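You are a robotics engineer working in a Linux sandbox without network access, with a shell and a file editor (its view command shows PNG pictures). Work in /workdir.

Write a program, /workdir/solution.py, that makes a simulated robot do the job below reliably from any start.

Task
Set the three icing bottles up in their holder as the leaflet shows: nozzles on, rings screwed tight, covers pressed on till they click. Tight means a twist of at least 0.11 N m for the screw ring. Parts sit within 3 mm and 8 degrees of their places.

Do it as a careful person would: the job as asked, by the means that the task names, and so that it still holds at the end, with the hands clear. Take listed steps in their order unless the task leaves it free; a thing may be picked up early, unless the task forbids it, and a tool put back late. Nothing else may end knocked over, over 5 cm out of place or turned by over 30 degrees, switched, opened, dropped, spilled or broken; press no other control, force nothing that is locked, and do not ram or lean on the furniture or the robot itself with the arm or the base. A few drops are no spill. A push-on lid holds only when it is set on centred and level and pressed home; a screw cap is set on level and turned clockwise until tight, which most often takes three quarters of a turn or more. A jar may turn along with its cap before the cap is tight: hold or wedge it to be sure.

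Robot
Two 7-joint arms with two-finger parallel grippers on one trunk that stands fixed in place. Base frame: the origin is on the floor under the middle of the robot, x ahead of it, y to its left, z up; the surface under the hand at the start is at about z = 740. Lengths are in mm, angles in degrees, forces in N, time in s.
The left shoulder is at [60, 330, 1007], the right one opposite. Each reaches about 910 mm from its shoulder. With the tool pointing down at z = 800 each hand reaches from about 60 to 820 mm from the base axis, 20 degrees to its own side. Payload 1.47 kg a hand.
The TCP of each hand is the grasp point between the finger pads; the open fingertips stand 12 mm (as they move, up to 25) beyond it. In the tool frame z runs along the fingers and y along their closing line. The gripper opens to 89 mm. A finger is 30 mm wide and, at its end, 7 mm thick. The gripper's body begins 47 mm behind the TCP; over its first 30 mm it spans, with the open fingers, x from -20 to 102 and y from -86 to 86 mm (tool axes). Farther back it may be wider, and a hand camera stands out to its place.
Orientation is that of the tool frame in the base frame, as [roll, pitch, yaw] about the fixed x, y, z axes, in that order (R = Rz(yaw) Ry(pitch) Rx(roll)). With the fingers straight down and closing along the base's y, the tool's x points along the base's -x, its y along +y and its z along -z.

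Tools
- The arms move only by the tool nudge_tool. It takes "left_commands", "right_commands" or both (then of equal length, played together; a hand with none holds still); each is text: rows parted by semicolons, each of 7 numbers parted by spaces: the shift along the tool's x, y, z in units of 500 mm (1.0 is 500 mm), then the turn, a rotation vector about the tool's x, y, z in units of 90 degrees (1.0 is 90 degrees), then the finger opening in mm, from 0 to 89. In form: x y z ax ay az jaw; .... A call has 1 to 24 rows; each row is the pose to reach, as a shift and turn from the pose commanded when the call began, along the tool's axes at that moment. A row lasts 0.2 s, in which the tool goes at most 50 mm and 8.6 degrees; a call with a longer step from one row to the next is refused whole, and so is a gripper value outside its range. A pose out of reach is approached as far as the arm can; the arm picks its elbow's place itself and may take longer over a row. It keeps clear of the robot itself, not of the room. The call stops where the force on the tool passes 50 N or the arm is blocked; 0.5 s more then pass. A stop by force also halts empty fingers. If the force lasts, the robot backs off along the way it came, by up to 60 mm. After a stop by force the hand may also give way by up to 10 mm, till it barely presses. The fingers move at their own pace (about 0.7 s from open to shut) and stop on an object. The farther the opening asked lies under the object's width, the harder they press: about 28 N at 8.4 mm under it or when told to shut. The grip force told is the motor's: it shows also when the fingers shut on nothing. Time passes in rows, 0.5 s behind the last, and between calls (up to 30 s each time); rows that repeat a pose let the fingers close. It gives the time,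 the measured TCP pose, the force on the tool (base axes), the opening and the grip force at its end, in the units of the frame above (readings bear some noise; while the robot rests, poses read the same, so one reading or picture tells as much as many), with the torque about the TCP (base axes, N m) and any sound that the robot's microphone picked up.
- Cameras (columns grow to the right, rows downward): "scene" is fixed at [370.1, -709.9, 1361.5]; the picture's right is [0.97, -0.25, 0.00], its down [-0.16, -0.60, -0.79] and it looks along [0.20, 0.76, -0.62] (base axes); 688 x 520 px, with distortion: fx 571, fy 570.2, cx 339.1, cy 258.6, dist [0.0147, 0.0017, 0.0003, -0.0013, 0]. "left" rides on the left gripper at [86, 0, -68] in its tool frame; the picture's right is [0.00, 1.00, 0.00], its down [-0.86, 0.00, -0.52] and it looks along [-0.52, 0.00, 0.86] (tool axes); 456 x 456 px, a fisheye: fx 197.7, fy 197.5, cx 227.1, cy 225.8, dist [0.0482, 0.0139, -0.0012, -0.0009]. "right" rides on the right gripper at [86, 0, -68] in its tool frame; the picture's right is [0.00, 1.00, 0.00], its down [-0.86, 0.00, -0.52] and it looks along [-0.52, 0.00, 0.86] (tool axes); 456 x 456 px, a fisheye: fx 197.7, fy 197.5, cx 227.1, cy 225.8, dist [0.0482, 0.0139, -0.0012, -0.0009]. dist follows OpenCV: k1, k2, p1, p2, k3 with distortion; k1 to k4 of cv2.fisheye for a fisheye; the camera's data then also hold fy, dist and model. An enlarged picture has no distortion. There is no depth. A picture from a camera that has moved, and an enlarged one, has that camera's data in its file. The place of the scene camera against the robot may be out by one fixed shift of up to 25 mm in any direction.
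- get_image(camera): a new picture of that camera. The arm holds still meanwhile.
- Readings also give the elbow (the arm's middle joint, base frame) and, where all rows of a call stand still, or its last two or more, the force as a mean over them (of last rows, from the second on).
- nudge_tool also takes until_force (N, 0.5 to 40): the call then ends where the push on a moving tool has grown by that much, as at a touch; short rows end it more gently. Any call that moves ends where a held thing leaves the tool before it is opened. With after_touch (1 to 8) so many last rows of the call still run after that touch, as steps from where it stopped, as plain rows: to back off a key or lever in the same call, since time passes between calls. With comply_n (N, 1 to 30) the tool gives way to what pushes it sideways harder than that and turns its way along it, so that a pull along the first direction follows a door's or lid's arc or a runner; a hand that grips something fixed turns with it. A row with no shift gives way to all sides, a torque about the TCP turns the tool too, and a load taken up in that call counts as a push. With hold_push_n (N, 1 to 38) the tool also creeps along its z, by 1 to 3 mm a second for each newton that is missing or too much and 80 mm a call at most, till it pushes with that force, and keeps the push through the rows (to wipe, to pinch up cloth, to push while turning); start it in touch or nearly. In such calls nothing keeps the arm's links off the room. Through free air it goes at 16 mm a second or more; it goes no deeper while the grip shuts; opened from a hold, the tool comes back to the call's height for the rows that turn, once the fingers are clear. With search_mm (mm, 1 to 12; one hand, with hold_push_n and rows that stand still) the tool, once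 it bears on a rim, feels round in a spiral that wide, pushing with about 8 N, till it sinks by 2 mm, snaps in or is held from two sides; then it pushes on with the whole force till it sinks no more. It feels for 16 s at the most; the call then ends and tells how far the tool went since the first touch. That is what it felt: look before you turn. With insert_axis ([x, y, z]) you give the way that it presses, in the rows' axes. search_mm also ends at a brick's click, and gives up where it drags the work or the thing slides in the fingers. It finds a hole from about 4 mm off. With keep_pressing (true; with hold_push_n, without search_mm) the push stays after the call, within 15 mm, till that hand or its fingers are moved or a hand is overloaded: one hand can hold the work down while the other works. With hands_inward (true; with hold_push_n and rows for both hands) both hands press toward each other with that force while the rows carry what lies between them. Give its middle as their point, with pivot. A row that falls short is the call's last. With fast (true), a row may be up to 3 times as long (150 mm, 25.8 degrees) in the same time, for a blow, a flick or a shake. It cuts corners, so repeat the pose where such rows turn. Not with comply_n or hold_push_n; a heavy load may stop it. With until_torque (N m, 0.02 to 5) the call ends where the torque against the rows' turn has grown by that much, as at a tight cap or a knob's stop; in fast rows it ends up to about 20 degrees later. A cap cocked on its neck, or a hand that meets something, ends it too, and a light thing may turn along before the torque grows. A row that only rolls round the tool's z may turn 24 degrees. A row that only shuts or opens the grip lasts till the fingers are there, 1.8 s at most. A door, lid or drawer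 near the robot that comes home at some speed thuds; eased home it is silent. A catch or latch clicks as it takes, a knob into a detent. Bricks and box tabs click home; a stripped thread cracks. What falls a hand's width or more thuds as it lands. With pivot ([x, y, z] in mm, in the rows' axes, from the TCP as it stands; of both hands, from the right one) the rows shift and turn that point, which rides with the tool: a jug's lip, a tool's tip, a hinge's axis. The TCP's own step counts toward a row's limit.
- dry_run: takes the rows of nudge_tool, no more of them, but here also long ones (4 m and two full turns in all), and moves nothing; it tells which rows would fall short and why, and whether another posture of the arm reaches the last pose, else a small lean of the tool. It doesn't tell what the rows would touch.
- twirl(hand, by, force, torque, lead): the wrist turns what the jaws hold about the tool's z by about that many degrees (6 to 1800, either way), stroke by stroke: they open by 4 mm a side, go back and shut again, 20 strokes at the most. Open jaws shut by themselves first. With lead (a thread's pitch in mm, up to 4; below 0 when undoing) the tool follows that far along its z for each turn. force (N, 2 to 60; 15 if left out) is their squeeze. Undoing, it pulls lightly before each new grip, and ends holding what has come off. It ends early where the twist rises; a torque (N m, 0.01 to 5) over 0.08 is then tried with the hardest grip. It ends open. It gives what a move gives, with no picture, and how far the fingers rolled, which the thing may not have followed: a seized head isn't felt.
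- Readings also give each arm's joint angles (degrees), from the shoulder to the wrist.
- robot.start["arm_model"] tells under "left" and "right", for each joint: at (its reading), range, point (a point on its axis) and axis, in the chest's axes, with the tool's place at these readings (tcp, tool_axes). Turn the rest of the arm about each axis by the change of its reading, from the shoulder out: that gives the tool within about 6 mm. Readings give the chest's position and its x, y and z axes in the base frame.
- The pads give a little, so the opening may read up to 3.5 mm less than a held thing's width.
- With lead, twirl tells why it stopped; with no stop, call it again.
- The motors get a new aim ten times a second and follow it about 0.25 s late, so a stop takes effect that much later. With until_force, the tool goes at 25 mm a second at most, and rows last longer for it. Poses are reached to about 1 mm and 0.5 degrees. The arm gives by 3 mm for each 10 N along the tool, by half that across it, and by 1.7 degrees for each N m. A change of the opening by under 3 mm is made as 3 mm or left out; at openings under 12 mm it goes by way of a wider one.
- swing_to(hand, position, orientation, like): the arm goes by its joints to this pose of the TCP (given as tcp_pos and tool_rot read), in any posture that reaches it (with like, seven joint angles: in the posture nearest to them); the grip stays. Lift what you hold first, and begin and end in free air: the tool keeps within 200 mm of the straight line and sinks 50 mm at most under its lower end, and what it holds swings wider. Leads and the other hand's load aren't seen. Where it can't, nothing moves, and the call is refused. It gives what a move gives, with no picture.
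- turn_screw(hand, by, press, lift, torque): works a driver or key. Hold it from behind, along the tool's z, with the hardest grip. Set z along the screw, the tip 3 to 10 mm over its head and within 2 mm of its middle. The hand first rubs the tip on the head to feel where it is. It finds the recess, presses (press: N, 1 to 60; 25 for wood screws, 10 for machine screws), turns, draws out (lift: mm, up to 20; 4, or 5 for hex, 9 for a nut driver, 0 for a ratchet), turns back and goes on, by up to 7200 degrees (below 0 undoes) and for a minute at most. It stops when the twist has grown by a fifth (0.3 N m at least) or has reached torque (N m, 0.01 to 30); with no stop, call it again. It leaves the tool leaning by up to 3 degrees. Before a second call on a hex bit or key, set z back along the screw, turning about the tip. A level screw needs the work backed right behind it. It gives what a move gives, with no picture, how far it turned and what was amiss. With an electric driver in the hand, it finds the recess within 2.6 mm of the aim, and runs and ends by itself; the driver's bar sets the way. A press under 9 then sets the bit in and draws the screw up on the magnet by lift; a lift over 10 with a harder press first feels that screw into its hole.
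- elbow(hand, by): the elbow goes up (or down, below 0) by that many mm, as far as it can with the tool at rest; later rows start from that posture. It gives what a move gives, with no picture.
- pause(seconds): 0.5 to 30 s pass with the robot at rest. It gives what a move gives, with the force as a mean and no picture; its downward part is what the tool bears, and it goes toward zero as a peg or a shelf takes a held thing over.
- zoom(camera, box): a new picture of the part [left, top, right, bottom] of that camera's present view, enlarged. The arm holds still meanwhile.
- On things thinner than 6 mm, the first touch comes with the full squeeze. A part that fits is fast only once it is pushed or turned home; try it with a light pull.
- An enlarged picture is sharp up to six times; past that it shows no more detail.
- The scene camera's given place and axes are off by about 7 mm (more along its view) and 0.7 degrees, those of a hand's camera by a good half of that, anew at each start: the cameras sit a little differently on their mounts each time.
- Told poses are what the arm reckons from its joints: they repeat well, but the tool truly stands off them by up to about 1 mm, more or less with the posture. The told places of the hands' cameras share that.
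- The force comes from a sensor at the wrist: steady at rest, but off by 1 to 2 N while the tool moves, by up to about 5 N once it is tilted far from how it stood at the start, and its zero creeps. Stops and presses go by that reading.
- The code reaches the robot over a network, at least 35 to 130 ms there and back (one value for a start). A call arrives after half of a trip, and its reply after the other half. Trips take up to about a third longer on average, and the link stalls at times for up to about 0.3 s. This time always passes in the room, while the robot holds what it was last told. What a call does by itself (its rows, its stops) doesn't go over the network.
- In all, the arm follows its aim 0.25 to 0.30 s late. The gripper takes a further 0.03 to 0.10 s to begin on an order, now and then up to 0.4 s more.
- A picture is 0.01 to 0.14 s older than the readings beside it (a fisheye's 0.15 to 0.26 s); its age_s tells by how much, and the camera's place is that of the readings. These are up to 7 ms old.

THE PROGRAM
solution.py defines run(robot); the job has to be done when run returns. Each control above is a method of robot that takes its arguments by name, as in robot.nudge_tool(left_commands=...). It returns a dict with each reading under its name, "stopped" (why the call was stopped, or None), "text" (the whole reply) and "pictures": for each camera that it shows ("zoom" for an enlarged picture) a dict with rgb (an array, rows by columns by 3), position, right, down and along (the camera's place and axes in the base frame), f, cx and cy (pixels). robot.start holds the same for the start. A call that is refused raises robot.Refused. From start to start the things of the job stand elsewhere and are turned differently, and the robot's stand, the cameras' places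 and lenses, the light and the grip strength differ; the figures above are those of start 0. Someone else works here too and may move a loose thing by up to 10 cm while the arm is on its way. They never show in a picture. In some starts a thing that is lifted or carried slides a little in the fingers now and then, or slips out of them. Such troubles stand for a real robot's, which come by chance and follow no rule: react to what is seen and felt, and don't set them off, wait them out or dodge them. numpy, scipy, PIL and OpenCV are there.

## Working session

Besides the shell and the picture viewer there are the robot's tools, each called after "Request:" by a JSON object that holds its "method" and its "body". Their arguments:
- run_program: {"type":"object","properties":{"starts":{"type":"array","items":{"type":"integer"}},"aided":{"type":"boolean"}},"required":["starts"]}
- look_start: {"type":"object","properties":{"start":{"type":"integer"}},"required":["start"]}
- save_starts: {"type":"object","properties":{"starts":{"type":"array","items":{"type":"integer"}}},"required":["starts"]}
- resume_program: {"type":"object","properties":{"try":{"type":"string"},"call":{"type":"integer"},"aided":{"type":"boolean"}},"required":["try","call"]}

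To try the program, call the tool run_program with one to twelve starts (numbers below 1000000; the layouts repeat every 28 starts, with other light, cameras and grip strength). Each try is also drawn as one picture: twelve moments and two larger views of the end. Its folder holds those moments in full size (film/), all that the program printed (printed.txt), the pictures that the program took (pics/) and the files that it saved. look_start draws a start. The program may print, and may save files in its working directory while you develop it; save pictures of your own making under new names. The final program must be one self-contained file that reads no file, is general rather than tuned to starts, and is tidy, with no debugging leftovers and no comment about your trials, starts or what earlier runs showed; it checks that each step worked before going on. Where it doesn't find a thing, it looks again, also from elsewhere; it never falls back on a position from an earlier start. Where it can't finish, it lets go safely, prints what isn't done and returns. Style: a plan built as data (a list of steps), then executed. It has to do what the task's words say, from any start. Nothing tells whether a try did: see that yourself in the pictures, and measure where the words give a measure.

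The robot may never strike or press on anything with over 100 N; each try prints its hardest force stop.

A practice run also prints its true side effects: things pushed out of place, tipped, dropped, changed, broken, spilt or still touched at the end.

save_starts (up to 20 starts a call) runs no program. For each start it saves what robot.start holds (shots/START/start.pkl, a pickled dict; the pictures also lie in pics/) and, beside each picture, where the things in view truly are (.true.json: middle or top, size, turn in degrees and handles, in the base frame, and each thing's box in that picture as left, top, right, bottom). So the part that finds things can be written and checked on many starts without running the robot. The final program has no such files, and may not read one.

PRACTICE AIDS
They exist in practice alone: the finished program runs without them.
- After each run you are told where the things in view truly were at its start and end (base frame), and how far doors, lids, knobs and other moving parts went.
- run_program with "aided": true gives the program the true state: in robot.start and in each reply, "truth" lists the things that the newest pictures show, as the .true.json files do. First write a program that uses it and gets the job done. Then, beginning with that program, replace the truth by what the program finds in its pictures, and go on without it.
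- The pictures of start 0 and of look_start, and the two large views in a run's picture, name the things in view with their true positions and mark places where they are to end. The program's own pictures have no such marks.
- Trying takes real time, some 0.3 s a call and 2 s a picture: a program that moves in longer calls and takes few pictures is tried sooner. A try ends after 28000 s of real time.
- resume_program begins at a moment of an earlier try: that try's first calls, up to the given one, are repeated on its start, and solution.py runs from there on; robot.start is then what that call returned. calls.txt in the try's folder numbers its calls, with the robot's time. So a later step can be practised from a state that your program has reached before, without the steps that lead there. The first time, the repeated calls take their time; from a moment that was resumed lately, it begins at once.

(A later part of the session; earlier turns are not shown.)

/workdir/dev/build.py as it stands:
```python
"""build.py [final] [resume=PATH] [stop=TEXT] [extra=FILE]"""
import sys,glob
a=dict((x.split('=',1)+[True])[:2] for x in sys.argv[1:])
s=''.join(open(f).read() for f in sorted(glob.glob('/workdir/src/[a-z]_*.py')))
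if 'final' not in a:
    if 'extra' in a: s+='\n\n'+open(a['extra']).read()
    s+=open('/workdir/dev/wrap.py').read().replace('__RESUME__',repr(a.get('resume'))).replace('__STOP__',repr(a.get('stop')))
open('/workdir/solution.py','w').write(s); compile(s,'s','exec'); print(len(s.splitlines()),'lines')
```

View /tmp/m.png

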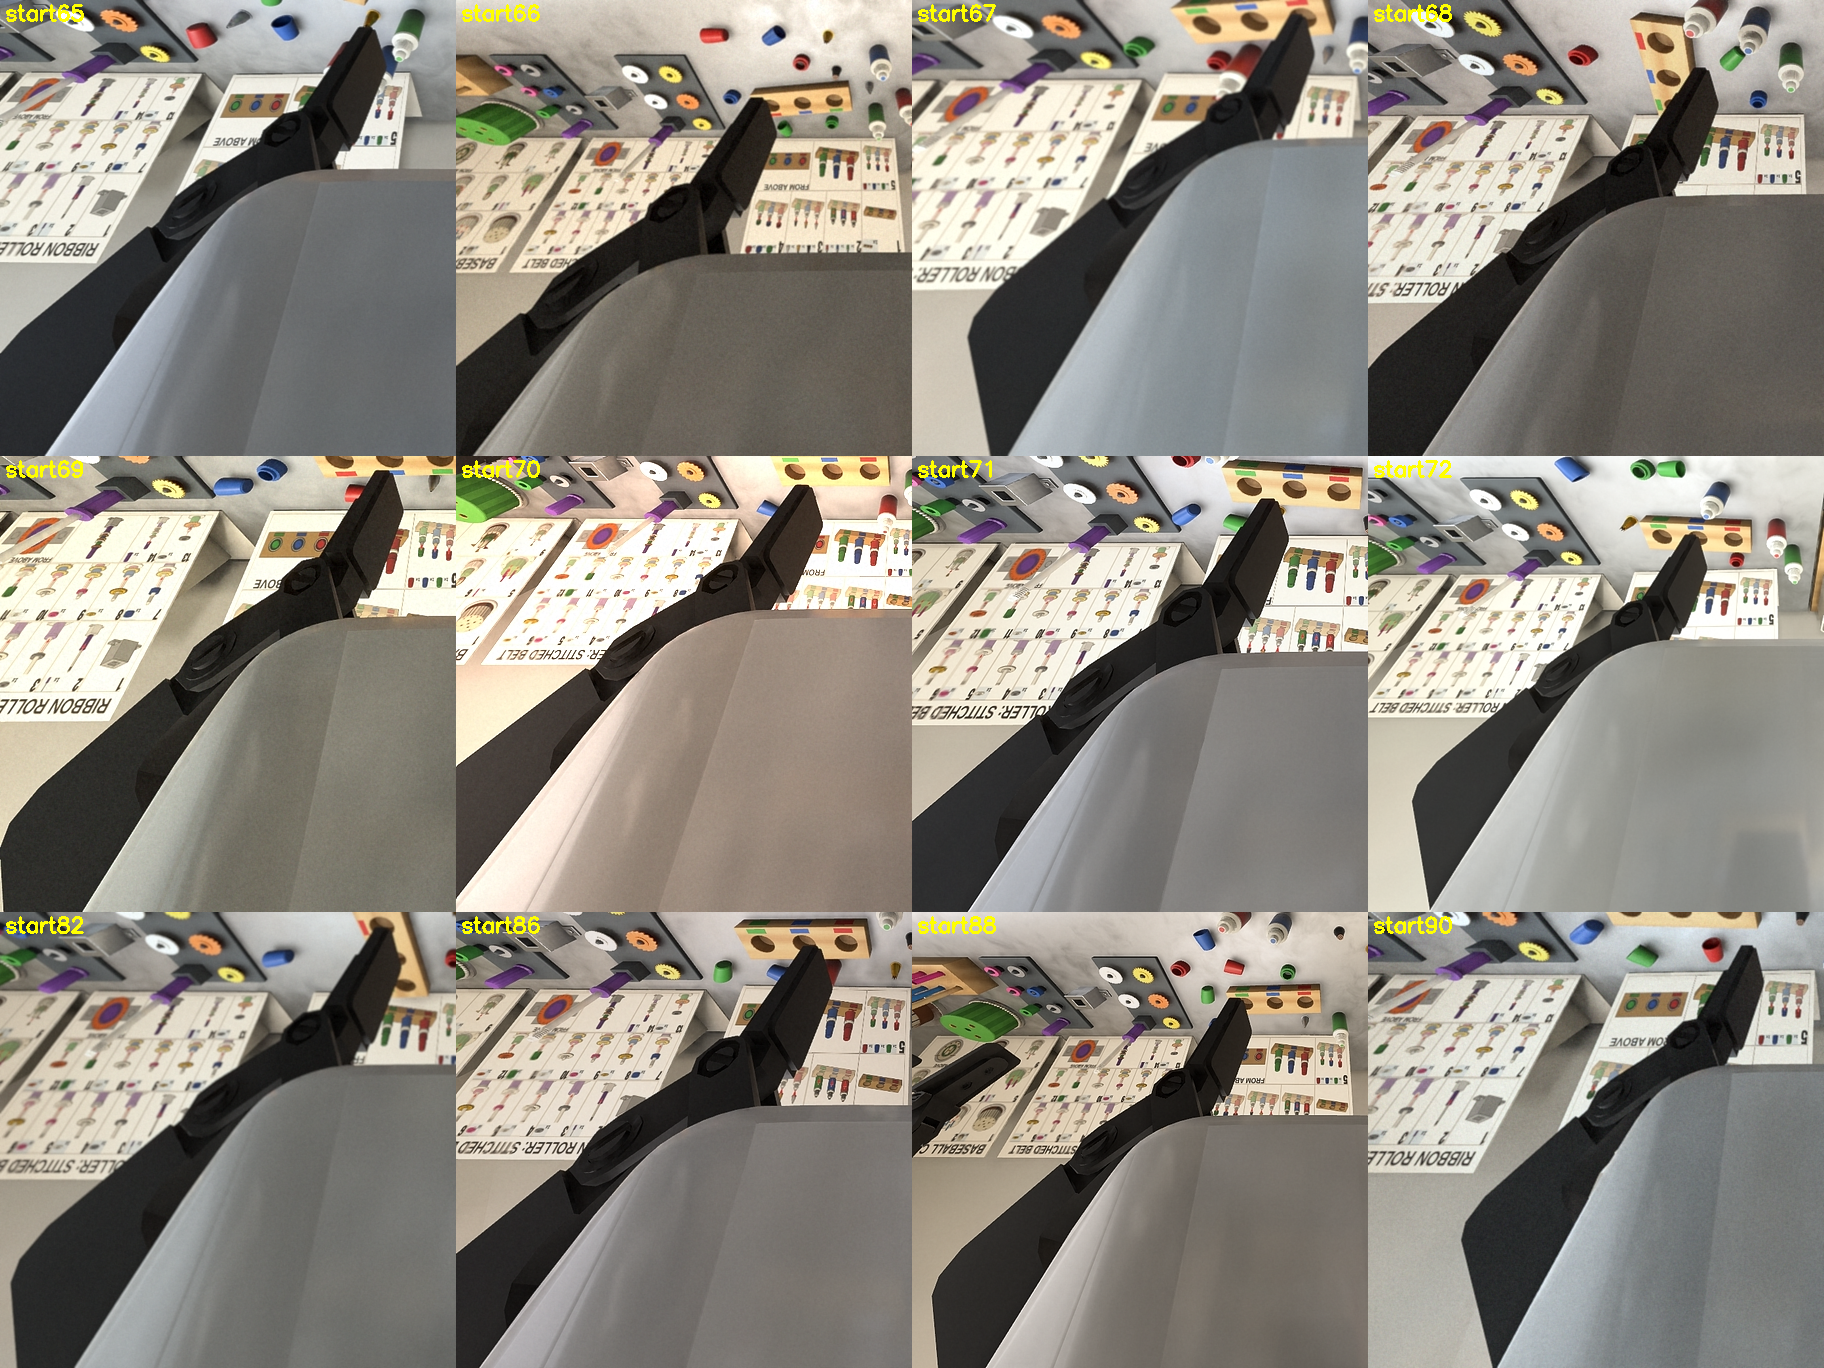

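```bash
cd /workdir && cat > /tmp/leaf_sol.py <<'EOF'
import numpy as np, cv2
from scipy.spatial.transform import Rotation
def run(robot):
    axes = Rotation.from_euler("z", 180, degrees=True) * Rotation.from_euler("y", -25, degrees=True) * Rotation.from_euler("x", 180, degrees=True)
    axes = Rotation.from_euler("y", -40, degrees=True) * Rotation.from_euler("x", 180, degrees=True)
    robot.swing_to(hand="right", position=[300, -500, 1010], orientation=[180, 0, -45])
    robot.swing_to(hand="left", position=[680, 20, 1020], orientation=axes.as_euler("xyz", degrees=True).tolist())
    pic = robot.zoom(camera="left", box=[114, 20, 342, 248])["pictures"]["zoom"]
    cv2.imwrite("leaflet_view.png", pic["rgb"][..., ::-1])
EOF
cp /tmp/leaf_sol.py solution.py; cat /tmp/p4a.txt /tmp/p4b.txt | grep -c . ; cat /tmp/p4a.txt /tmp/p4b.txt | grep "FAIL\|LOOP\|>\|\[[0-9]*,[0-9]*\]" | cut -c1-220
```

```text
42
2 [653. -39.] 79 bR3 bR4 bR6 rR5 sR5 gL6 rL10 rR7 rR9 cR22 cR13 c>L16 42s
64 [667.  79.] -87 bL3 bL6 bR5 rL7 sL5 gL7 rL6 rR17 rL8 cR12 c>L19*R11 cL10 60s
```

Request:
{"method": "run_program", "body": {"starts": [1,7], "aided": true}}

```text
start 1: the program ran to its end; ended at 8 s after 3 calls; force stops 0; side effects: none; picture: runs/026_start1/film.png
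truly, at the start (base frame, mm): bottle holder middle [648.0, -85.0, 755.0], turned -90.0 degrees; icing bottle middle [353.0, 107.0, 791.0], turned 120.0 degrees; round nozzle middle [471.0, 150.0, 758.0], turned -74.0 degrees; icing bottle middle [566.0, 88.0, 791.0], turned 111.0 degrees; star nozzle middle [775.0, -10.0, 759.0], turned 76.0 degrees; icing bottle middle [764.0, 117.0, 791.0], turned 53.0 degrees; grass nozzle middle [661.0, -310.0, 756.0], turned 64.0 degrees; screw ring middle [521.0, -125.0, 753.0], turned -102.0 degrees; nozzle cover middle [466.0, -279.0, 756.0], turned 154.0 degrees; screw ring middle [496.0, -210.0, 753.0], turned 84.0 degrees; nozzle cover middle [479.0, 60.0, 756.0], turned -154.0 degrees; screw ring middle [768.0, -69.0, 753.0], turned -102.0 degrees; nozzle cover middle [558.0, -232.0, 756.0], turned 69.0 degrees; stitch wheel middle [568.0, -428.0, 763.0], turned -90.0 degrees; wavy wheel middle [658.0, -428.0, 763.0], turned -90.0 degrees; edge wheel middle [568.0, -512.0, 763.0], turned -90.0 degrees
truly, at the end (base frame, mm): bottle holder middle [648.0, -85.0, 755.0], turned -90.0 degrees; icing bottle middle [353.0, 107.0, 791.0], turned 120.0 degrees; round nozzle middle [471.0, 150.0, 758.0], turned -74.0 degrees; icing bottle middle [566.0, 88.0, 791.0], turned 111.0 degrees; star nozzle middle [775.0, -10.0, 759.0], turned 76.0 degrees; icing bottle middle [764.0, 117.0, 791.0], turned 53.0 degrees; grass nozzle middle [661.0, -310.0, 756.0], turned 64.0 degrees; screw ring middle [521.0, -125.0, 753.0], turned -102.0 degrees; nozzle cover middle [466.0, -279.0, 756.0], turned 154.0 degrees; screw ring middle [496.0, -210.0, 753.0], turned 84.0 degrees; nozzle cover middle [479.0, 60.0, 756.0], turned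 -154.0 degrees; screw ring middle [768.0, -69.0, 753.0], turned -102.0 degrees; nozzle cover middle [558.0, -232.0, 756.0], turned 69.0 degrees; piping leaflet middle [932.0, -85.0, 873.0], turned -90.0 degrees; edge wheel middle [568.0, -512.0, 763.0], turned -90.0 degrees; stitch wheel middle [568.0, -428.0, 763.0], turned -90.0 degrees

start 7: the program ran to its end; ended at 8 s after 3 calls; force stops 0; side effects: none; picture: runs/026_start7/film.png
truly, at the start (base frame, mm): bottle holder middle [519.0, 165.0, 755.0], turned 8.0 degrees; icing bottle middle [395.0, -25.0, 791.0], turned -96.0 degrees; round nozzle middle [573.0, 268.0, 758.0], turned -97.0 degrees; icing bottle middle [741.0, 273.0, 791.0], turned 58.0 degrees; star nozzle middle [777.0, -92.0, 759.0], turned 127.0 degrees; icing bottle middle [339.0, 213.0, 791.0], turned -117.0 degrees; grass nozzle middle [721.0, 92.0, 756.0], turned -150.0 degrees; screw ring middle [664.0, 6.0, 753.0], turned 137.0 degrees; nozzle cover middle [585.0, -8.0, 756.0], turned 30.0 degrees; screw ring middle [474.0, 39.0, 753.0], turned -92.0 degrees; nozzle cover middle [420.0, -173.0, 756.0], turned 51.0 degrees; screw ring middle [646.0, -128.0, 753.0], turned -78.0 degrees; nozzle cover middle [505.0, -128.0, 756.0], turned -39.0 degrees; folded blue t-shirt middle [588.0, 470.0, 771.0], turned -89.0 degrees; folded blue t-shirt middle [598.0, 474.0, 750.0], turned -91.0 degrees; stitch wheel middle [568.0, -328.0, 763.0], turned -90.0 degrees
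truly, at the end (base frame, mm): bottle holder middle [519.0, 165.0, 755.0], turned 8.0 degrees; icing bottle middle [395.0, -25.0, 791.0], turned -96.0 degrees; round nozzle middle [573.0, 268.0, 758.0], turned -97.0 degrees; icing bottle middle [741.0, 273.0, 791.0], turned 58.0 degrees; star nozzle middle [777.0, -92.0, 759.0], turned 127.0 degrees; icing bottle middle [339.0, 213.0, 791.0], turned -117.0 degrees; grass nozzle middle [721.0, 92.0, 756.0], turned -150.0 degrees; screw ring middle [664.0, 6.0, 753.0], turned 137.0 degrees; nozzle cover middle [585.0, -8.0, 756.0], turned 30.0 degrees; screw ring middle [474.0, 39.0, 753.0], turned -92.0 degrees; nozzle cover middle [420.0, -173.0, 756.0], turned 51.0 degrees; screw ring middle [646.0, -128.0, 753.0], turned -78.0 degrees; nozzle cover middle [505.0, -128.0, 756.0], turned -39.0 degrees; piping leaflet middle [930.0, 19.0, 873.0], turned -91.0 degrees; edge wheel middle [568.0, -412.0, 763.0], turned -90.0 degrees; stitch wheel middle [568.0, -328.0, 763.0], turned -90.0 degrees
```

```bash
cd /workdir && cat > dev/lm.py <<'EOF'
import glob,cv2,numpy as np,sys
fs=sorted(f for g in sys.argv[2:] for f in glob.glob(f'runs/{g}_start*/leaflet_view.png')); n=int(sys.argv[1])
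ims=[cv2.imread(f)[::-1,::-1].copy() for f in fs]
for f,i in zip(fs,ims): cv2.putText(i,f.split('/')[1][4:],(5,20),0,.7,(0,0,255),2)
while len(ims)%n: ims.append(np.zeros_like(ims[0]))
cv2.imwrite('/tmp/m.png',np.vstack([np.hstack(ims[i:i+n]) for i in range(0,len(ims),n)]))
EOF
python3 dev/lm.py 2 026
```

```text
(no output)
```

View /tmp/m.png

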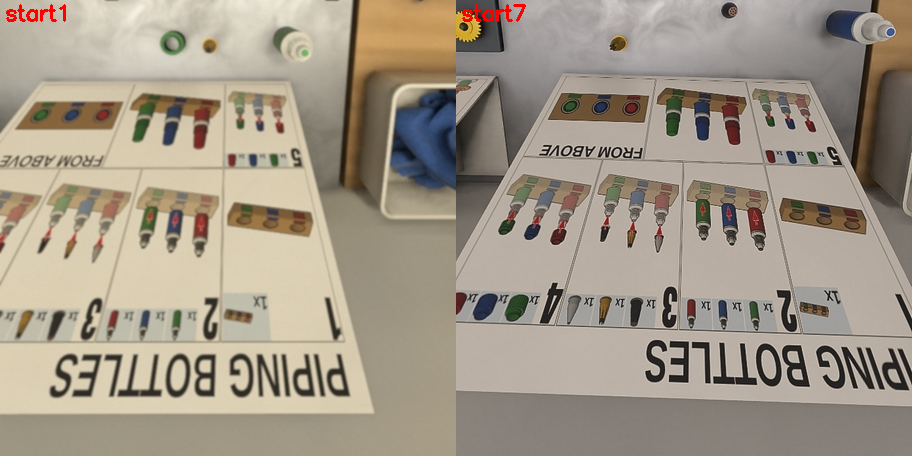

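```bash
cd /workdir && for r in 018 019 020 021 022 024; do grep -h "^  TROUBLE in \(mount\|screw\|press\|inspect\|take_stock\)" runs/${r}_start*/log.txt; done | sed -E 's/.*\) the //; s/(red|blue|green|round|star|grass) //' | sort | uniq -c | sort -rn; cat /tmp/p4a.txt /tmp/p4b.txt | grep -c . ; cat /tmp/p4a.txt /tmp/p4b.txt | grep "FAIL\|LOOP\|>\|\[[0-9]*,[0-9]*\]" | cut -c1-220; pgrep -f p4.py
```

```text
     20 ring stands too high 
     14 cover is not where it was 
     13 nozzle was not found 
     11 nozzle is not where it was 
      7 ring is not where it was 
      7 ring is not in the fingers as it should be 
      7   TROUBLE in mount(cover) no arm can bring the green cover to its place 
      4 cover is not in the fingers as it should be 
      4   TROUBLE in mount(cover) no arm can bring the red cover to its place 
      4   TROUBLE in mount(cover) no arm can bring the blue cover to its place 
      4   TROUBLE in mount(bottle) no arm can bring the blue bottle to its place
      3 cover is not where it was
      3 bottle is not in the fingers as it should be 
      2 ring is not where it was
      2 nozzle is not in the fingers as it should be 
      2 cover does not go into its seat 
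      2 cover can't be put down from this grip 
      2 bottle is not where it was
      2 bottle is not in the fingers as it should be
      2   TROUBLE in mount(cover) swing_to was refused: it found no way there; nothing moved 
      1 ring does not get tight 
      1 nozzle can't be put down from this grip 
      1 fingers met something over the cover 
      1 cover is not seen in its seat 
      1   TROUBLE in screw(ring) swing_to was refused: it found no way there; nothing moved 
      1   TROUBLE in mount(bottle) swing_to was refused: it found no way there; nothing moved 
52
2 [653. -39.] 79 bR3 bR4 bR6 rR5 sR5 gL6 rL10 rR7 rR9 cR22 cR13 c>L16 42s
64 [667.  79.] -87 bL3 bL6 bR5 rL7 sL5 gL7 rL6 rR17 rL8 cR12 c>L19*R11 cL10 60s
82 [672.  82.] 87 bR6 bL4 bL3 rL6 sL6 gL5 rL8 rL8 rL6 cL11 cL15 c>L22*R10 81s
83 [639. -63.] -92 bL4 bR5 bR3 rR10 sR6 gR5 rL9 rR6 rR8 c>L12 cR22 cL10 53s
8638
8640
```

```bash
cd /workdir && python3 dev/build.py
```

```text
1875 lines
```

Request:
{"method": "run_program", "body": {"starts": [87,89,91,92,93,94,95,96,97,98,99,100], "aided": true}}

```text
start 87: the program ran to its end; ended at 738 s after 494 calls; force stops 0; side effects: none; picture: runs/027_start87/film.png
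truly, at the start (base frame, mm): bottle holder middle [593.0, -41.0, 755.0], turned -93.0 degrees; icing bottle middle [689.0, 213.0, 791.0], turned 19.0 degrees; round nozzle middle [489.0, 25.0, 758.0], turned -41.0 degrees; icing bottle middle [407.0, 160.0, 791.0], turned 35.0 degrees; star nozzle middle [732.0, 121.0, 759.0], turned 113.0 degrees; icing bottle middle [496.0, 176.0, 791.0], turned -34.0 degrees; grass nozzle middle [578.0, 135.0, 756.0], turned 172.0 degrees; screw ring middle [718.0, -19.0, 753.0], turned -26.0 degrees; nozzle cover middle [725.0, -100.0, 756.0], turned -67.0 degrees; screw ring middle [562.0, -217.0, 753.0], turned -54.0 degrees; nozzle cover middle [480.0, -129.0, 756.0], turned 129.0 degrees; screw ring middle [428.0, 78.0, 753.0], turned -179.0 degrees; nozzle cover middle [376.0, -92.0, 756.0], turned -19.0 degrees; stitch wheel middle [518.0, -378.0, 763.0], turned -90.0 degrees; wavy wheel middle [608.0, -378.0, 763.0], turned -90.0 degrees; edge wheel middle [518.0, -462.0, 763.0], turned -90.0 degrees
truly, at the end (base frame, mm): bottle holder middle [593.0, -40.0, 755.0], turned -94.0 degrees; icing bottle middle [598.0, 44.0, 797.0], turned -113.0 degrees; round nozzle middle [598.0, 44.0, 856.0], turned -174.0 degrees; icing bottle middle [592.0, -40.0, 797.0], turned -138.0 degrees; star nozzle middle [592.0, -40.0, 857.0], turned -103.0 degrees; icing bottle middle [588.0, -124.0, 797.0], turned 177.0 degrees; grass nozzle middle [588.0, -124.0, 854.0], turned 35.0 degrees; screw ring middle [598.0, 44.0, 836.0], turned -158.0 degrees; nozzle cover middle [598.0, 44.0, 864.0], turned 134.0 degrees; screw ring middle [592.0, -40.0, 836.0], turned 89.0 degrees; nozzle cover middle [592.0, -40.0, 864.0], turned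 175.0 degrees; screw ring middle [588.0, -124.0, 836.0], turned 0.0 degrees; nozzle cover middle [588.0, -124.0, 864.0], turned -163.0 degrees; edge wheel middle [518.0, -462.0, 763.0], turned -90.0 degrees; folded blue t-shirt middle [538.0, 421.0, 771.0], turned -89.0 degrees; stitch wheel middle [518.0, -378.0, 763.0], turned -90.0 degrees
mount blue star: the star nozzle is not where it was
All done.

start 89: the program ran to its end; ended at 801 s after 518 calls; force stops 0; side effects: none; picture: runs/027_start89/film.png
truly, at the start (base frame, mm): bottle holder middle [474.0, 21.0, 755.0], turned -44.0 degrees; icing bottle middle [663.0, 151.0, 791.0], turned 102.0 degrees; round nozzle middle [705.0, 231.0, 758.0], turned 75.0 degrees; icing bottle middle [723.0, -124.0, 791.0], turned -59.0 degrees; star nozzle middle [784.0, -24.0, 759.0], turned -24.0 degrees; icing bottle middle [601.0, 250.0, 791.0], turned 160.0 degrees; grass nozzle middle [531.0, 279.0, 756.0], turned -83.0 degrees; screw ring middle [399.0, -189.0, 753.0], turned 47.0 degrees; nozzle cover middle [495.0, -139.0, 756.0], turned 161.0 degrees; screw ring middle [575.0, -193.0, 753.0], turned -36.0 degrees; nozzle cover middle [708.0, 44.0, 756.0], turned -24.0 degrees; screw ring middle [709.0, -197.0, 753.0], turned -95.0 degrees; nozzle cover middle [817.0, -192.0, 756.0], turned 62.0 degrees; stitch wheel middle [618.0, -328.0, 763.0], turned -90.0 degrees; edge wheel middle [618.0, -412.0, 763.0], turned -90.0 degrees; folded blue t-shirt middle [638.0, 471.0, 771.0], turned -89.0 degrees
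truly, at the end (base frame, mm): bottle holder middle [473.0, 19.0, 755.0], turned -43.0 degrees; icing bottle middle [410.0, 78.0, 797.0], turned -50.0 degrees; round nozzle middle [411.0, 78.0, 856.0], turned -122.0 degrees; icing bottle middle [473.0, 20.0, 797.0], turned 106.0 degrees; star nozzle middle [473.0, 20.0, 857.0], turned -146.0 degrees; icing bottle middle [534.0, -38.0, 797.0], turned -54.0 degrees; grass nozzle middle [534.0, -38.0, 854.0], turned 116.0 degrees; screw ring middle [410.0, 78.0, 836.0], turned -82.0 degrees; nozzle cover middle [410.0, 78.0, 864.0], turned -128.0 degrees; screw ring middle [473.0, 20.0, 836.0], turned 66.0 degrees; nozzle cover middle [473.0, 20.0, 864.0], turned 33.0 degrees; screw ring middle [534.0, -38.0, 836.0], turned -40.0 degrees; nozzle cover middle [534.0, -38.0, 864.0], turned 83.0 degrees; folded blue t-shirt middle [638.0, 471.0, 771.0], turned -89.0 degrees; edge wheel middle [618.0, -412.0, 763.0], turned -90.0 degrees
mount green grass: the grass nozzle is not where it was
All done.

start 91: the program ran to its end; ended at 720 s after 471 calls; force stops 0; side effects: none; picture: runs/027_start91/film.png
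truly, at the start (base frame, mm): bottle holder middle [519.0, 165.0, 755.0], turned 8.0 degrees; icing bottle middle [395.0, -25.0, 791.0], turned -96.0 degrees; round nozzle middle [573.0, 268.0, 758.0], turned -97.0 degrees; icing bottle middle [741.0, 273.0, 791.0], turned 58.0 degrees; star nozzle middle [777.0, -92.0, 759.0], turned 127.0 degrees; icing bottle middle [339.0, 213.0, 791.0], turned -117.0 degrees; grass nozzle middle [721.0, 92.0, 756.0], turned -150.0 degrees; screw ring middle [664.0, 6.0, 753.0], turned 137.0 degrees; nozzle cover middle [585.0, -8.0, 756.0], turned 30.0 degrees; screw ring middle [474.0, 39.0, 753.0], turned -92.0 degrees; nozzle cover middle [420.0, -173.0, 756.0], turned 51.0 degrees; screw ring middle [646.0, -128.0, 753.0], turned -78.0 degrees; nozzle cover middle [505.0, -128.0, 756.0], turned -39.0 degrees; folded blue t-shirt middle [588.0, 470.0, 771.0], turned -89.0 degrees; folded blue t-shirt middle [598.0, 474.0, 750.0], turned -91.0 degrees; stitch wheel middle [568.0, -328.0, 763.0], turned -90.0 degrees
truly, at the end (base frame, mm): bottle holder middle [518.0, 165.0, 755.0], turned 7.0 degrees; icing bottle middle [433.0, 155.0, 797.0], turned 133.0 degrees; round nozzle middle [433.0, 155.0, 856.0], turned 144.0 degrees; icing bottle middle [518.0, 165.0, 797.0], turned -156.0 degrees; star nozzle middle [518.0, 165.0, 857.0], turned -42.0 degrees; icing bottle middle [602.0, 177.0, 797.0], turned 107.0 degrees; grass nozzle middle [601.0, 176.0, 854.0], turned 74.0 degrees; screw ring middle [433.0, 155.0, 836.0], turned -9.0 degrees; nozzle cover middle [433.0, 155.0, 864.0], turned -115.0 degrees; screw ring middle [518.0, 165.0, 836.0], turned 165.0 degrees; nozzle cover middle [518.0, 165.0, 864.0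], turned -88.0 degrees; screw ring middle [602.0, 177.0, 836.0], turned 146.0 degrees; nozzle cover middle [602.0, 177.0, 864.0], turned -80.0 degrees; folded blue t-shirt middle [588.0, 470.0, 771.0], turned -89.0 degrees; edge wheel middle [568.0, -412.0, 763.0], turned -90.0 degrees; folded blue t-shirt middle [598.0, 474.0, 750.0], turned -91.0 degrees
mount blue ring: the blue ring is not where it was
All done.

start 92: the program ran to its end; ended at 704 s after 485 calls; force stops 0; side effects: none; picture: runs/027_start92/film.png
truly, at the start (base frame, mm): bottle holder middle [674.0, -96.0, 755.0], turned -90.0 degrees; icing bottle middle [497.0, 68.0, 791.0], turned -135.0 degrees; round nozzle middle [788.0, 159.0, 758.0], turned 137.0 degrees; icing bottle middle [689.0, 149.0, 791.0], turned 67.0 degrees; star nozzle middle [591.0, -14.0, 759.0], turned 152.0 degrees; icing bottle middle [612.0, 116.0, 791.0], turned 73.0 degrees; grass nozzle middle [428.0, 63.0, 756.0], turned 149.0 degrees; screw ring middle [533.0, -77.0, 753.0], turned 101.0 degrees; nozzle cover middle [458.0, -336.0, 756.0], turned 90.0 degrees; screw ring middle [772.0, -14.0, 753.0], turned 175.0 degrees; nozzle cover middle [447.0, -46.0, 756.0], turned 56.0 degrees; screw ring middle [425.0, -123.0, 753.0], turned 132.0 degrees; nozzle cover middle [511.0, -176.0, 756.0], turned -155.0 degrees; folded blue t-shirt middle [588.0, 371.0, 771.0], turned -89.0 degrees; folded blue t-shirt middle [598.0, 375.0, 750.0], turned -91.0 degrees; stitch wheel middle [568.0, -428.0, 763.0], turned -90.0 degrees
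truly, at the end (base frame, mm): bottle holder middle [672.0, -94.0, 755.0], turned -91.0 degrees; icing bottle middle [673.0, -9.0, 797.0], turned 75.0 degrees; icing bottle middle [673.0, -93.0, 797.0], turned -174.0 degrees; star nozzle middle [672.0, -93.0, 857.0], turned -135.0 degrees; icing bottle middle [672.0, -179.0, 797.0], turned -100.0 degrees; grass nozzle middle [671.0, -180.0, 854.0], turned -53.0 degrees; screw ring middle [673.0, -9.0, 836.0], turned -6.0 degrees; nozzle cover middle [673.0, -9.0, 864.0], turned 144.0 degrees; screw ring middle [673.0, -93.0, 836.0], turned -37.0 degrees; nozzle cover middle [673.0, -93.0, 864.0], turned 176.0 degrees; screw ring middle [672.0, -179.0, 836.0], turned -55.0 degrees; nozzle cover middle [672.0, -179.0, 864.0], turned -173.0 degrees; edge wheel middle [568.0, -512.0, 763.0], turned -90.0 degrees; stitch wheel middle [568.0, -428.0, 763.0], turned -90.0 degrees; folded blue t-shirt middle [588.0, 371.0, 771.0], turned -89.0 degrees; folded blue t-shirt middle [598.0, 375.0, 750.0], turned -91.0 degrees
All done.

start 93: the program ran to its end; ended at 669 s after 438 calls; force stops 0; side effects: none; picture: runs/027_start93/film.png
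truly, at the start (base frame, mm): bottle holder middle [482.0, 51.0, 755.0], turned 160.0 degrees; icing bottle middle [751.0, -26.0, 791.0], turned -76.0 degrees; round nozzle middle [661.0, -214.0, 758.0], turned -141.0 degrees; icing bottle middle [763.0, 56.0, 791.0], turned 144.0 degrees; star nozzle middle [660.0, 41.0, 759.0], turned 134.0 degrees; icing bottle middle [665.0, 120.0, 791.0], turned -166.0 degrees; grass nozzle middle [512.0, 182.0, 756.0], turned -4.0 degrees; screw ring middle [524.0, -316.0, 753.0], turned 109.0 degrees; nozzle cover middle [699.0, -307.0, 756.0], turned 176.0 degrees; screw ring middle [556.0, -199.0, 753.0], turned 101.0 degrees; nozzle cover middle [682.0, -128.0, 756.0], turned -4.0 degrees; screw ring middle [444.0, -206.0, 753.0], turned -56.0 degrees; nozzle cover middle [599.0, -118.0, 756.0], turned -28.0 degrees; stitch wheel middle [568.0, -428.0, 763.0], turned -90.0 degrees; wavy wheel middle [658.0, -428.0, 763.0], turned -90.0 degrees; folded blue t-shirt middle [588.0, 371.0, 771.0], turned -89.0 degrees
truly, at the end (base frame, mm): bottle holder middle [480.0, 53.0, 755.0], turned 161.0 degrees; icing bottle middle [561.0, 25.0, 797.0], turned 56.0 degrees; round nozzle middle [561.0, 25.0, 856.0], turned -26.0 degrees; icing bottle middle [479.0, 53.0, 797.0], turned -3.0 degrees; star nozzle middle [479.0, 53.0, 857.0], turned -13.0 degrees; icing bottle middle [399.0, 80.0, 797.0], turned 150.0 degrees; grass nozzle middle [399.0, 81.0, 854.0], turned -149.0 degrees; screw ring middle [561.0, 25.0, 836.0], turned -178.0 degrees; nozzle cover middle [561.0, 25.0, 864.0], turned -100.0 degrees; screw ring middle [479.0, 53.0, 836.0], turned -93.0 degrees; nozzle cover middle [479.0, 53.0, 864.0], turned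 -87.0 degrees; screw ring middle [399.0, 80.0, 836.0], turned 92.0 degrees; nozzle cover middle [399.0, 80.0, 864.0], turned 175.0 degrees; edge wheel middle [568.0, -512.0, 763.0], turned -90.0 degrees; stitch wheel middle [568.0, -428.0, 763.0], turned -90.0 degrees; folded blue t-shirt middle [588.0, 371.0, 771.0], turned -89.0 degrees
All done.

start 94: the program ran to its end; ended at 746 s after 490 calls; force stops 0; side effects: none; picture: runs/027_start94/film.png
truly, at the start (base frame, mm): bottle holder middle [657.0, -23.0, 755.0], turned 96.0 degrees; icing bottle middle [648.0, 247.0, 791.0], turned 7.0 degrees; round nozzle middle [617.0, 154.0, 758.0], turned 159.0 degrees; icing bottle middle [516.0, 171.0, 791.0], turned 160.0 degrees; star nozzle middle [472.0, 55.0, 759.0], turned 65.0 degrees; icing bottle middle [703.0, 174.0, 791.0], turned 175.0 degrees; grass nozzle middle [568.0, 69.0, 756.0], turned -73.0 degrees; screw ring middle [541.0, -12.0, 753.0], turned 2.0 degrees; nozzle cover middle [467.0, -186.0, 756.0], turned 90.0 degrees; screw ring middle [653.0, -216.0, 753.0], turned 85.0 degrees; nozzle cover middle [469.0, -62.0, 756.0], turned -57.0 degrees; screw ring middle [755.0, 47.0, 753.0], turned -173.0 degrees; nozzle cover middle [778.0, -94.0, 756.0], turned 14.0 degrees; stitch wheel middle [568.0, -328.0, 763.0], turned -90.0 degrees; edge wheel middle [568.0, -412.0, 763.0], turned -90.0 degrees; wavy wheel middle [658.0, -328.0, 763.0], turned -90.0 degrees
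truly, at the end (base frame, mm): bottle holder middle [653.0, -27.0, 755.0], turned 94.0 degrees; icing bottle middle [659.0, -111.0, 797.0], turned 153.0 degrees; round nozzle middle [660.0, -111.0, 856.0], turned -25.0 degrees; icing bottle middle [654.0, -26.0, 797.0], turned -19.0 degrees; star nozzle middle [653.0, -26.0, 857.0], turned -130.0 degrees; icing bottle middle [647.0, 59.0, 797.0], turned -6.0 degrees; grass nozzle middle [646.0, 58.0, 854.0], turned 57.0 degrees; screw ring middle [659.0, -111.0, 836.0], turned 148.0 degrees; nozzle cover middle [659.0, -111.0, 864.0], turned -156.0 degrees; screw ring middle [654.0, -26.0, 836.0], turned -49.0 degrees; nozzle cover middle [654.0, -26.0, 864.0], turned -166.0 degrees; screw ring middle [647.0, 59.0, 836.0], turned 8.0 degrees; nozzle cover middle [647.0, 59.0, 864.0], turned 137.0 degrees; folded blue t-shirt middle [588.0, 471.0, 771.0], turned -89.0 degrees; edge wheel middle [568.0, -412.0, 763.0], turned -90.0 degrees; folded blue t-shirt middle [598.0, 475.0, 750.0], turned -91.0 degrees
All done.

start 95: the program ran to its end; ended at 747 s after 467 calls; force stops 0; side effects: none; picture: runs/027_start95/film.png
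truly, at the start (base frame, mm): bottle holder middle [642.0, 19.0, 755.0], turned -84.0 degrees; icing bottle middle [747.0, -33.0, 791.0], turned -169.0 degrees; round nozzle middle [743.0, 125.0, 758.0], turned 155.0 degrees; icing bottle middle [674.0, 202.0, 791.0], turned -20.0 degrees; star nozzle middle [532.0, 259.0, 759.0], turned 117.0 degrees; icing bottle middle [473.0, 75.0, 791.0], turned -112.0 degrees; grass nozzle middle [551.0, 197.0, 756.0], turned 7.0 degrees; screw ring middle [765.0, -102.0, 753.0], turned 146.0 degrees; nozzle cover middle [498.0, -25.0, 756.0], turned 79.0 degrees; screw ring middle [547.0, 129.0, 753.0], turned -71.0 degrees; nozzle cover middle [425.0, -44.0, 756.0], turned 88.0 degrees; screw ring middle [724.0, -242.0, 753.0], turned 3.0 degrees; nozzle cover middle [531.0, -135.0, 756.0], turned 163.0 degrees; folded blue t-shirt middle [588.0, 470.0, 771.0], turned -89.0 degrees; folded blue t-shirt middle [598.0, 474.0, 750.0], turned -91.0 degrees; stitch wheel middle [568.0, -328.0, 763.0], turned -90.0 degrees
truly, at the end (base frame, mm): bottle holder middle [642.0, 20.0, 755.0], turned -85.0 degrees; icing bottle middle [635.0, 105.0, 797.0], turned 23.0 degrees; round nozzle middle [635.0, 104.0, 856.0], turned -57.0 degrees; icing bottle middle [642.0, 20.0, 797.0], turned -151.0 degrees; star nozzle middle [642.0, 20.0, 857.0], turned 1.0 degrees; icing bottle middle [649.0, -65.0, 797.0], turned 99.0 degrees; grass nozzle middle [650.0, -65.0, 854.0], turned -113.0 degrees; screw ring middle [635.0, 105.0, 836.0], turned -22.0 degrees; nozzle cover middle [635.0, 105.0, 864.0], turned 170.0 degrees; screw ring middle [642.0, 20.0, 836.0], turned -127.0 degrees; nozzle cover middle [642.0, 20.0, 864.0],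 turned -158.0 degrees; screw ring middle [649.0, -65.0, 836.0], turned -164.0 degrees; nozzle cover middle [649.0, -65.0, 864.0], turned -172.0 degrees; folded blue t-shirt middle [588.0, 470.0, 771.0], turned -89.0 degrees; edge wheel middle [568.0, -412.0, 763.0], turned -90.0 degrees; folded blue t-shirt middle [598.0, 474.0, 750.0], turned -91.0 degrees
All done.

start 96: the program ran to its end; ended at 705 s after 478 calls; force stops 0; side effects: none; picture: runs/027_start96/film.png
truly, at the start (base frame, mm): bottle holder middle [638.0, -99.0, 755.0], turned -9.0 degrees; icing bottle middle [489.0, 15.0, 791.0], turned -95.0 degrees; round nozzle middle [434.0, 81.0, 758.0], turned -74.0 degrees; icing bottle middle [517.0, 87.0, 791.0], turned 37.0 degrees; star nozzle middle [407.0, -37.0, 759.0], turned 97.0 degrees; icing bottle middle [592.0, 145.0, 791.0], turned -159.0 degrees; grass nozzle middle [432.0, 26.0, 756.0], turned -8.0 degrees; screw ring middle [595.0, -262.0, 753.0], turned -25.0 degrees; nozzle cover middle [402.0, -337.0, 756.0], turned 170.0 degrees; screw ring middle [724.0, 69.0, 753.0], turned 112.0 degrees; nozzle cover middle [361.0, -204.0, 756.0], turned 43.0 degrees; screw ring middle [344.0, -18.0, 753.0], turned -58.0 degrees; nozzle cover middle [597.0, 33.0, 756.0], turned 135.0 degrees; folded blue t-shirt middle [538.0, 421.0, 771.0], turned -89.0 degrees; folded blue t-shirt middle [548.0, 425.0, 750.0], turned -91.0 degrees; stitch wheel middle [518.0, -378.0, 763.0], turned -90.0 degrees
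truly, at the end (base frame, mm): bottle holder middle [638.0, -98.0, 755.0], turned -8.0 degrees; icing bottle middle [554.0, -85.0, 797.0], turned 65.0 degrees; round nozzle middle [555.0, -86.0, 856.0], turned -3.0 degrees; icing bottle middle [639.0, -98.0, 797.0], turned -157.0 degrees; star nozzle middle [639.0, -98.0, 857.0], turned -83.0 degrees; icing bottle middle [723.0, -110.0, 797.0], turned -34.0 degrees; grass nozzle middle [724.0, -110.0, 854.0], turned 132.0 degrees; screw ring middle [554.0, -85.0, 836.0], turned 151.0 degrees; nozzle cover middle [554.0, -85.0, 864.0], turned 128.0 degrees; screw ring middle [639.0, -98.0, 836.0], turned -96.0 degrees; nozzle cover middle [639.0, -98.0, 864.0], turned 76.0 degrees; screw ring middle [723.0, -110.0, 837.0], turned 102.0 degrees; nozzle cover middle [723.0, -110.0, 864.0], turned -107.0 degrees; edge wheel middle [518.0, -462.0, 763.0], turned -90.0 degrees; folded blue t-shirt middle [538.0, 421.0, 771.0], turned -89.0 degrees; stitch wheel middle [518.0, -378.0, 763.0], turned -90.0 degrees
All done.

start 97: the program ran to its end; ended at 793 s after 482 calls; force stops 0; side effects: none; picture: runs/027_start97/film.png
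truly, at the start (base frame, mm): bottle holder middle [619.0, 107.0, 755.0], turned 92.0 degrees; icing bottle middle [462.0, 141.0, 791.0], turned -8.0 degrees; round nozzle middle [693.0, 168.0, 758.0], turned 87.0 degrees; icing bottle middle [464.0, 291.0, 791.0], turned 73.0 degrees; star nozzle middle [661.0, 287.0, 759.0], turned 4.0 degrees; icing bottle middle [381.0, 204.0, 791.0], turned 133.0 degrees; grass nozzle middle [579.0, -173.0, 756.0], turned -78.0 degrees; screw ring middle [473.0, -233.0, 753.0], turned 164.0 degrees; nozzle cover middle [721.0, 22.0, 756.0], turned 78.0 degrees; screw ring middle [664.0, -127.0, 753.0], turned -31.0 degrees; nozzle cover middle [699.0, -210.0, 756.0], turned 86.0 degrees; screw ring middle [392.0, -79.0, 753.0], turned 54.0 degrees; nozzle cover middle [524.0, 48.0, 756.0], turned -70.0 degrees; folded blue t-shirt middle [538.0, 471.0, 771.0], turned -89.0 degrees; folded blue t-shirt middle [548.0, 475.0, 750.0], turned -91.0 degrees; stitch wheel middle [518.0, -328.0, 763.0], turned -90.0 degrees
truly, at the end (base frame, mm): bottle holder middle [619.0, 109.0, 755.0], turned 91.0 degrees; icing bottle middle [620.0, 24.0, 797.0], turned -176.0 degrees; round nozzle middle [619.0, 24.0, 856.0], turned -124.0 degrees; icing bottle middle [620.0, 109.0, 797.0], turned -125.0 degrees; star nozzle middle [620.0, 108.0, 857.0], turned -179.0 degrees; icing bottle middle [618.0, 193.0, 797.0], turned -44.0 degrees; grass nozzle middle [618.0, 193.0, 854.0], turned 134.0 degrees; screw ring middle [620.0, 24.0, 836.0], turned -64.0 degrees; nozzle cover middle [620.0, 24.0, 864.0], turned -150.0 degrees; screw ring middle [620.0, 109.0, 836.0], turned 117.0 degrees; nozzle cover middle [620.0, 109.0, 864.0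], turned 178.0 degrees; screw ring middle [618.0, 193.0, 836.0], turned -123.0 degrees; nozzle cover middle [618.0, 193.0, 864.0], turned 176.0 degrees; folded blue t-shirt middle [538.0, 471.0, 771.0], turned -89.0 degrees; edge wheel middle [518.0, -412.0, 763.0], turned -90.0 degrees; folded blue t-shirt middle [548.0, 475.0, 750.0], turned -91.0 degrees
All done.

start 98: the program ran to its end; ended at 798 s after 521 calls; force stops 0; side effects: none; picture: runs/027_start98/film.png
truly, at the start (base frame, mm): bottle holder middle [651.0, 50.0, 755.0], turned -89.0 degrees; icing bottle middle [765.0, 171.0, 791.0], turned 3.0 degrees; round nozzle middle [452.0, 68.0, 758.0], turned 147.0 degrees; icing bottle middle [543.0, 252.0, 791.0], turned 144.0 degrees; star nozzle middle [439.0, -25.0, 759.0], turned -163.0 degrees; icing bottle middle [681.0, 236.0, 791.0], turned -14.0 degrees; grass nozzle middle [539.0, -45.0, 756.0], turned -176.0 degrees; screw ring middle [534.0, 70.0, 753.0], turned -148.0 degrees; nozzle cover middle [401.0, -192.0, 756.0], turned -82.0 degrees; screw ring middle [498.0, -136.0, 753.0], turned 74.0 degrees; nozzle cover middle [783.0, -146.0, 756.0], turned 47.0 degrees; screw ring middle [343.0, -50.0, 753.0], turned 64.0 degrees; nozzle cover middle [745.0, -40.0, 756.0], turned 51.0 degrees; stitch wheel middle [568.0, -278.0, 763.0], turned -90.0 degrees; wavy wheel middle [658.0, -278.0, 763.0], turned -90.0 degrees; edge wheel middle [568.0, -362.0, 763.0], turned -90.0 degrees
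truly, at the end (base frame, mm): bottle holder middle [649.0, 51.0, 755.0], turned -88.0 degrees; icing bottle middle [646.0, 136.0, 797.0], turned 124.0 degrees; round nozzle middle [646.0, 137.0, 856.0], turned -92.0 degrees; icing bottle middle [648.0, 50.0, 797.0], turned -17.0 degrees; star nozzle middle [649.0, 50.0, 857.0], turned 6.0 degrees; icing bottle middle [652.0, -34.0, 797.0], turned 154.0 degrees; grass nozzle middle [652.0, -33.0, 854.0], turned 142.0 degrees; screw ring middle [646.0, 136.0, 836.0], turned -41.0 degrees; nozzle cover middle [646.0, 136.0, 864.0], turned 160.0 degrees; screw ring middle [648.0, 50.0, 836.0], turned -120.0 degrees; nozzle cover middle [648.0, 50.0, 864.0], turned -142.0 degrees; screw ring middle [652.0, -34.0, 836.0], turned -55.0 degrees; nozzle cover middle [652.0, -34.0, 864.0], turned -163.0 degrees; folded blue t-shirt middle [588.0, 521.0, 771.0], turned -89.0 degrees; folded blue t-shirt middle [598.0, 525.0, 750.0], turned -91.0 degrees; short dowel straw middle [550.0, -759.0, 789.0], turned 90.0 degrees
All done.

start 99: the program ran to its end; ended at 690 s after 466 calls; force stops 0; side effects: none; picture: runs/027_start99/film.png
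truly, at the start (base frame, mm): bottle holder middle [643.0, 68.0, 755.0], turned -95.0 degrees; icing bottle middle [775.0, 325.0, 791.0], turned -170.0 degrees; round nozzle middle [668.0, 321.0, 758.0], turned 83.0 degrees; icing bottle middle [528.0, -3.0, 791.0], turned -84.0 degrees; star nozzle middle [728.0, 9.0, 759.0], turned 22.0 degrees; icing bottle middle [632.0, 253.0, 791.0], turned -4.0 degrees; grass nozzle middle [759.0, 209.0, 756.0], turned 169.0 degrees; screw ring middle [579.0, -126.0, 753.0], turned 50.0 degrees; nozzle cover middle [437.0, -41.0, 756.0], turned -74.0 degrees; screw ring middle [387.0, -124.0, 753.0], turned 123.0 degrees; nozzle cover middle [721.0, -182.0, 756.0], turned 121.0 degrees; screw ring middle [564.0, 293.0, 753.0], turned 120.0 degrees; nozzle cover middle [750.0, -87.0, 756.0], turned -110.0 degrees; stitch wheel middle [568.0, -278.0, 763.0], turned -90.0 degrees; edge wheel middle [568.0, -362.0, 763.0], turned -90.0 degrees; wavy wheel middle [658.0, -278.0, 763.0], turned -90.0 degrees
truly, at the end (base frame, mm): bottle holder middle [643.0, 68.0, 755.0], turned -94.0 degrees; icing bottle middle [649.0, 153.0, 797.0], turned -5.0 degrees; round nozzle middle [649.0, 153.0, 856.0], turned 8.0 degrees; icing bottle middle [643.0, 68.0, 797.0], turned 73.0 degrees; icing bottle middle [637.0, -16.0, 797.0], turned 144.0 degrees; grass nozzle middle [637.0, -17.0, 854.0], turned -27.0 degrees; screw ring middle [649.0, 153.0, 836.0], turned -140.0 degrees; nozzle cover middle [649.0, 153.0, 864.0], turned 175.0 degrees; screw ring middle [643.0, 68.0, 836.0], turned -10.0 degrees; nozzle cover middle [643.0, 68.0, 864.0], turned 161.0 degrees; screw ring middle [637.0, -16.0, 836.0], turned -153.0 degrees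; nozzle cover middle [637.0, -16.0, 864.0], turned 170.0 degrees; folded blue t-shirt middle [588.0, 521.0, 771.0], turned -89.0 degrees; folded blue t-shirt middle [598.0, 525.0, 750.0], turned -91.0 degrees; short dowel straw middle [550.0, -759.0, 789.0], turned 90.0 degrees; edge wheel middle [568.0, -362.0, 763.0], turned -90.0 degrees
truly, parts that move: light switch rocker turns from -7 (shut) to 7 (open) degrees: 7 at the start, 7 to 7 on the way, 7 at the end
All done.

start 100: the program ran to its end; ended at 682 s after 478 calls; force stops 0; side effects: none; picture: runs/027_start100/film.png
truly, at the start (base frame, mm): bottle holder middle [673.0, -74.0, 755.0], turned -93.0 degrees; icing bottle middle [655.0, 117.0, 791.0], turned 73.0 degrees; round nozzle middle [425.0, 164.0, 758.0], turned 82.0 degrees; icing bottle middle [557.0, -8.0, 791.0], turned 131.0 degrees; star nozzle middle [640.0, -238.0, 759.0], turned -103.0 degrees; icing bottle middle [740.0, 158.0, 791.0], turned 173.0 degrees; grass nozzle middle [430.0, 118.0, 756.0], turned 78.0 degrees; screw ring middle [769.0, 6.0, 753.0], turned 15.0 degrees; nozzle cover middle [444.0, -162.0, 756.0], turned -166.0 degrees; screw ring middle [357.0, -221.0, 753.0], turned 102.0 degrees; nozzle cover middle [500.0, -294.0, 756.0], turned -148.0 degrees; screw ring middle [505.0, -156.0, 753.0], turned -178.0 degrees; nozzle cover middle [501.0, -95.0, 756.0], turned -87.0 degrees; folded blue t-shirt middle [588.0, 371.0, 771.0], turned -89.0 degrees; folded blue t-shirt middle [598.0, 375.0, 750.0], turned -91.0 degrees; stitch wheel middle [568.0, -428.0, 763.0], turned -90.0 degrees
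truly, at the end (base frame, mm): bottle holder middle [671.0, -74.0, 755.0], turned -94.0 degrees; icing bottle middle [676.0, 10.0, 797.0], turned -113.0 degrees; round nozzle middle [676.0, 10.0, 856.0], turned -133.0 degrees; icing bottle middle [671.0, -75.0, 797.0], turned -10.0 degrees; star nozzle middle [670.0, -75.0, 857.0], turned -167.0 degrees; icing bottle middle [665.0, -160.0, 797.0], turned -57.0 degrees; grass nozzle middle [664.0, -160.0, 854.0], turned -48.0 degrees; screw ring middle [676.0, 10.0, 837.0], turned -150.0 degrees; nozzle cover middle [676.0, 10.0, 864.0], turned 169.0 degrees; screw ring middle [671.0, -75.0, 837.0], turned -140.0 degrees; nozzle cover middle [671.0, -75.0, 864.0], turned 162.0 degrees; screw ring middle [665.0, -160.0, 837.0], turned 137.0 degrees; nozzle cover middle [665.0, -160.0, 864.0], turned 177.0 degrees; edge wheel middle [568.0, -512.0, 763.0], turned -90.0 degrees; stitch wheel middle [568.0, -428.0, 763.0], turned -90.0 degrees; folded blue t-shirt middle [588.0, 371.0, 771.0], turned -89.0 degrees
truly, parts that move: light switch rocker turns from -7 (shut) to 7 (open) degrees: 7 at the start, 7 to 7 on the way, 7 at the end
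All done.
```

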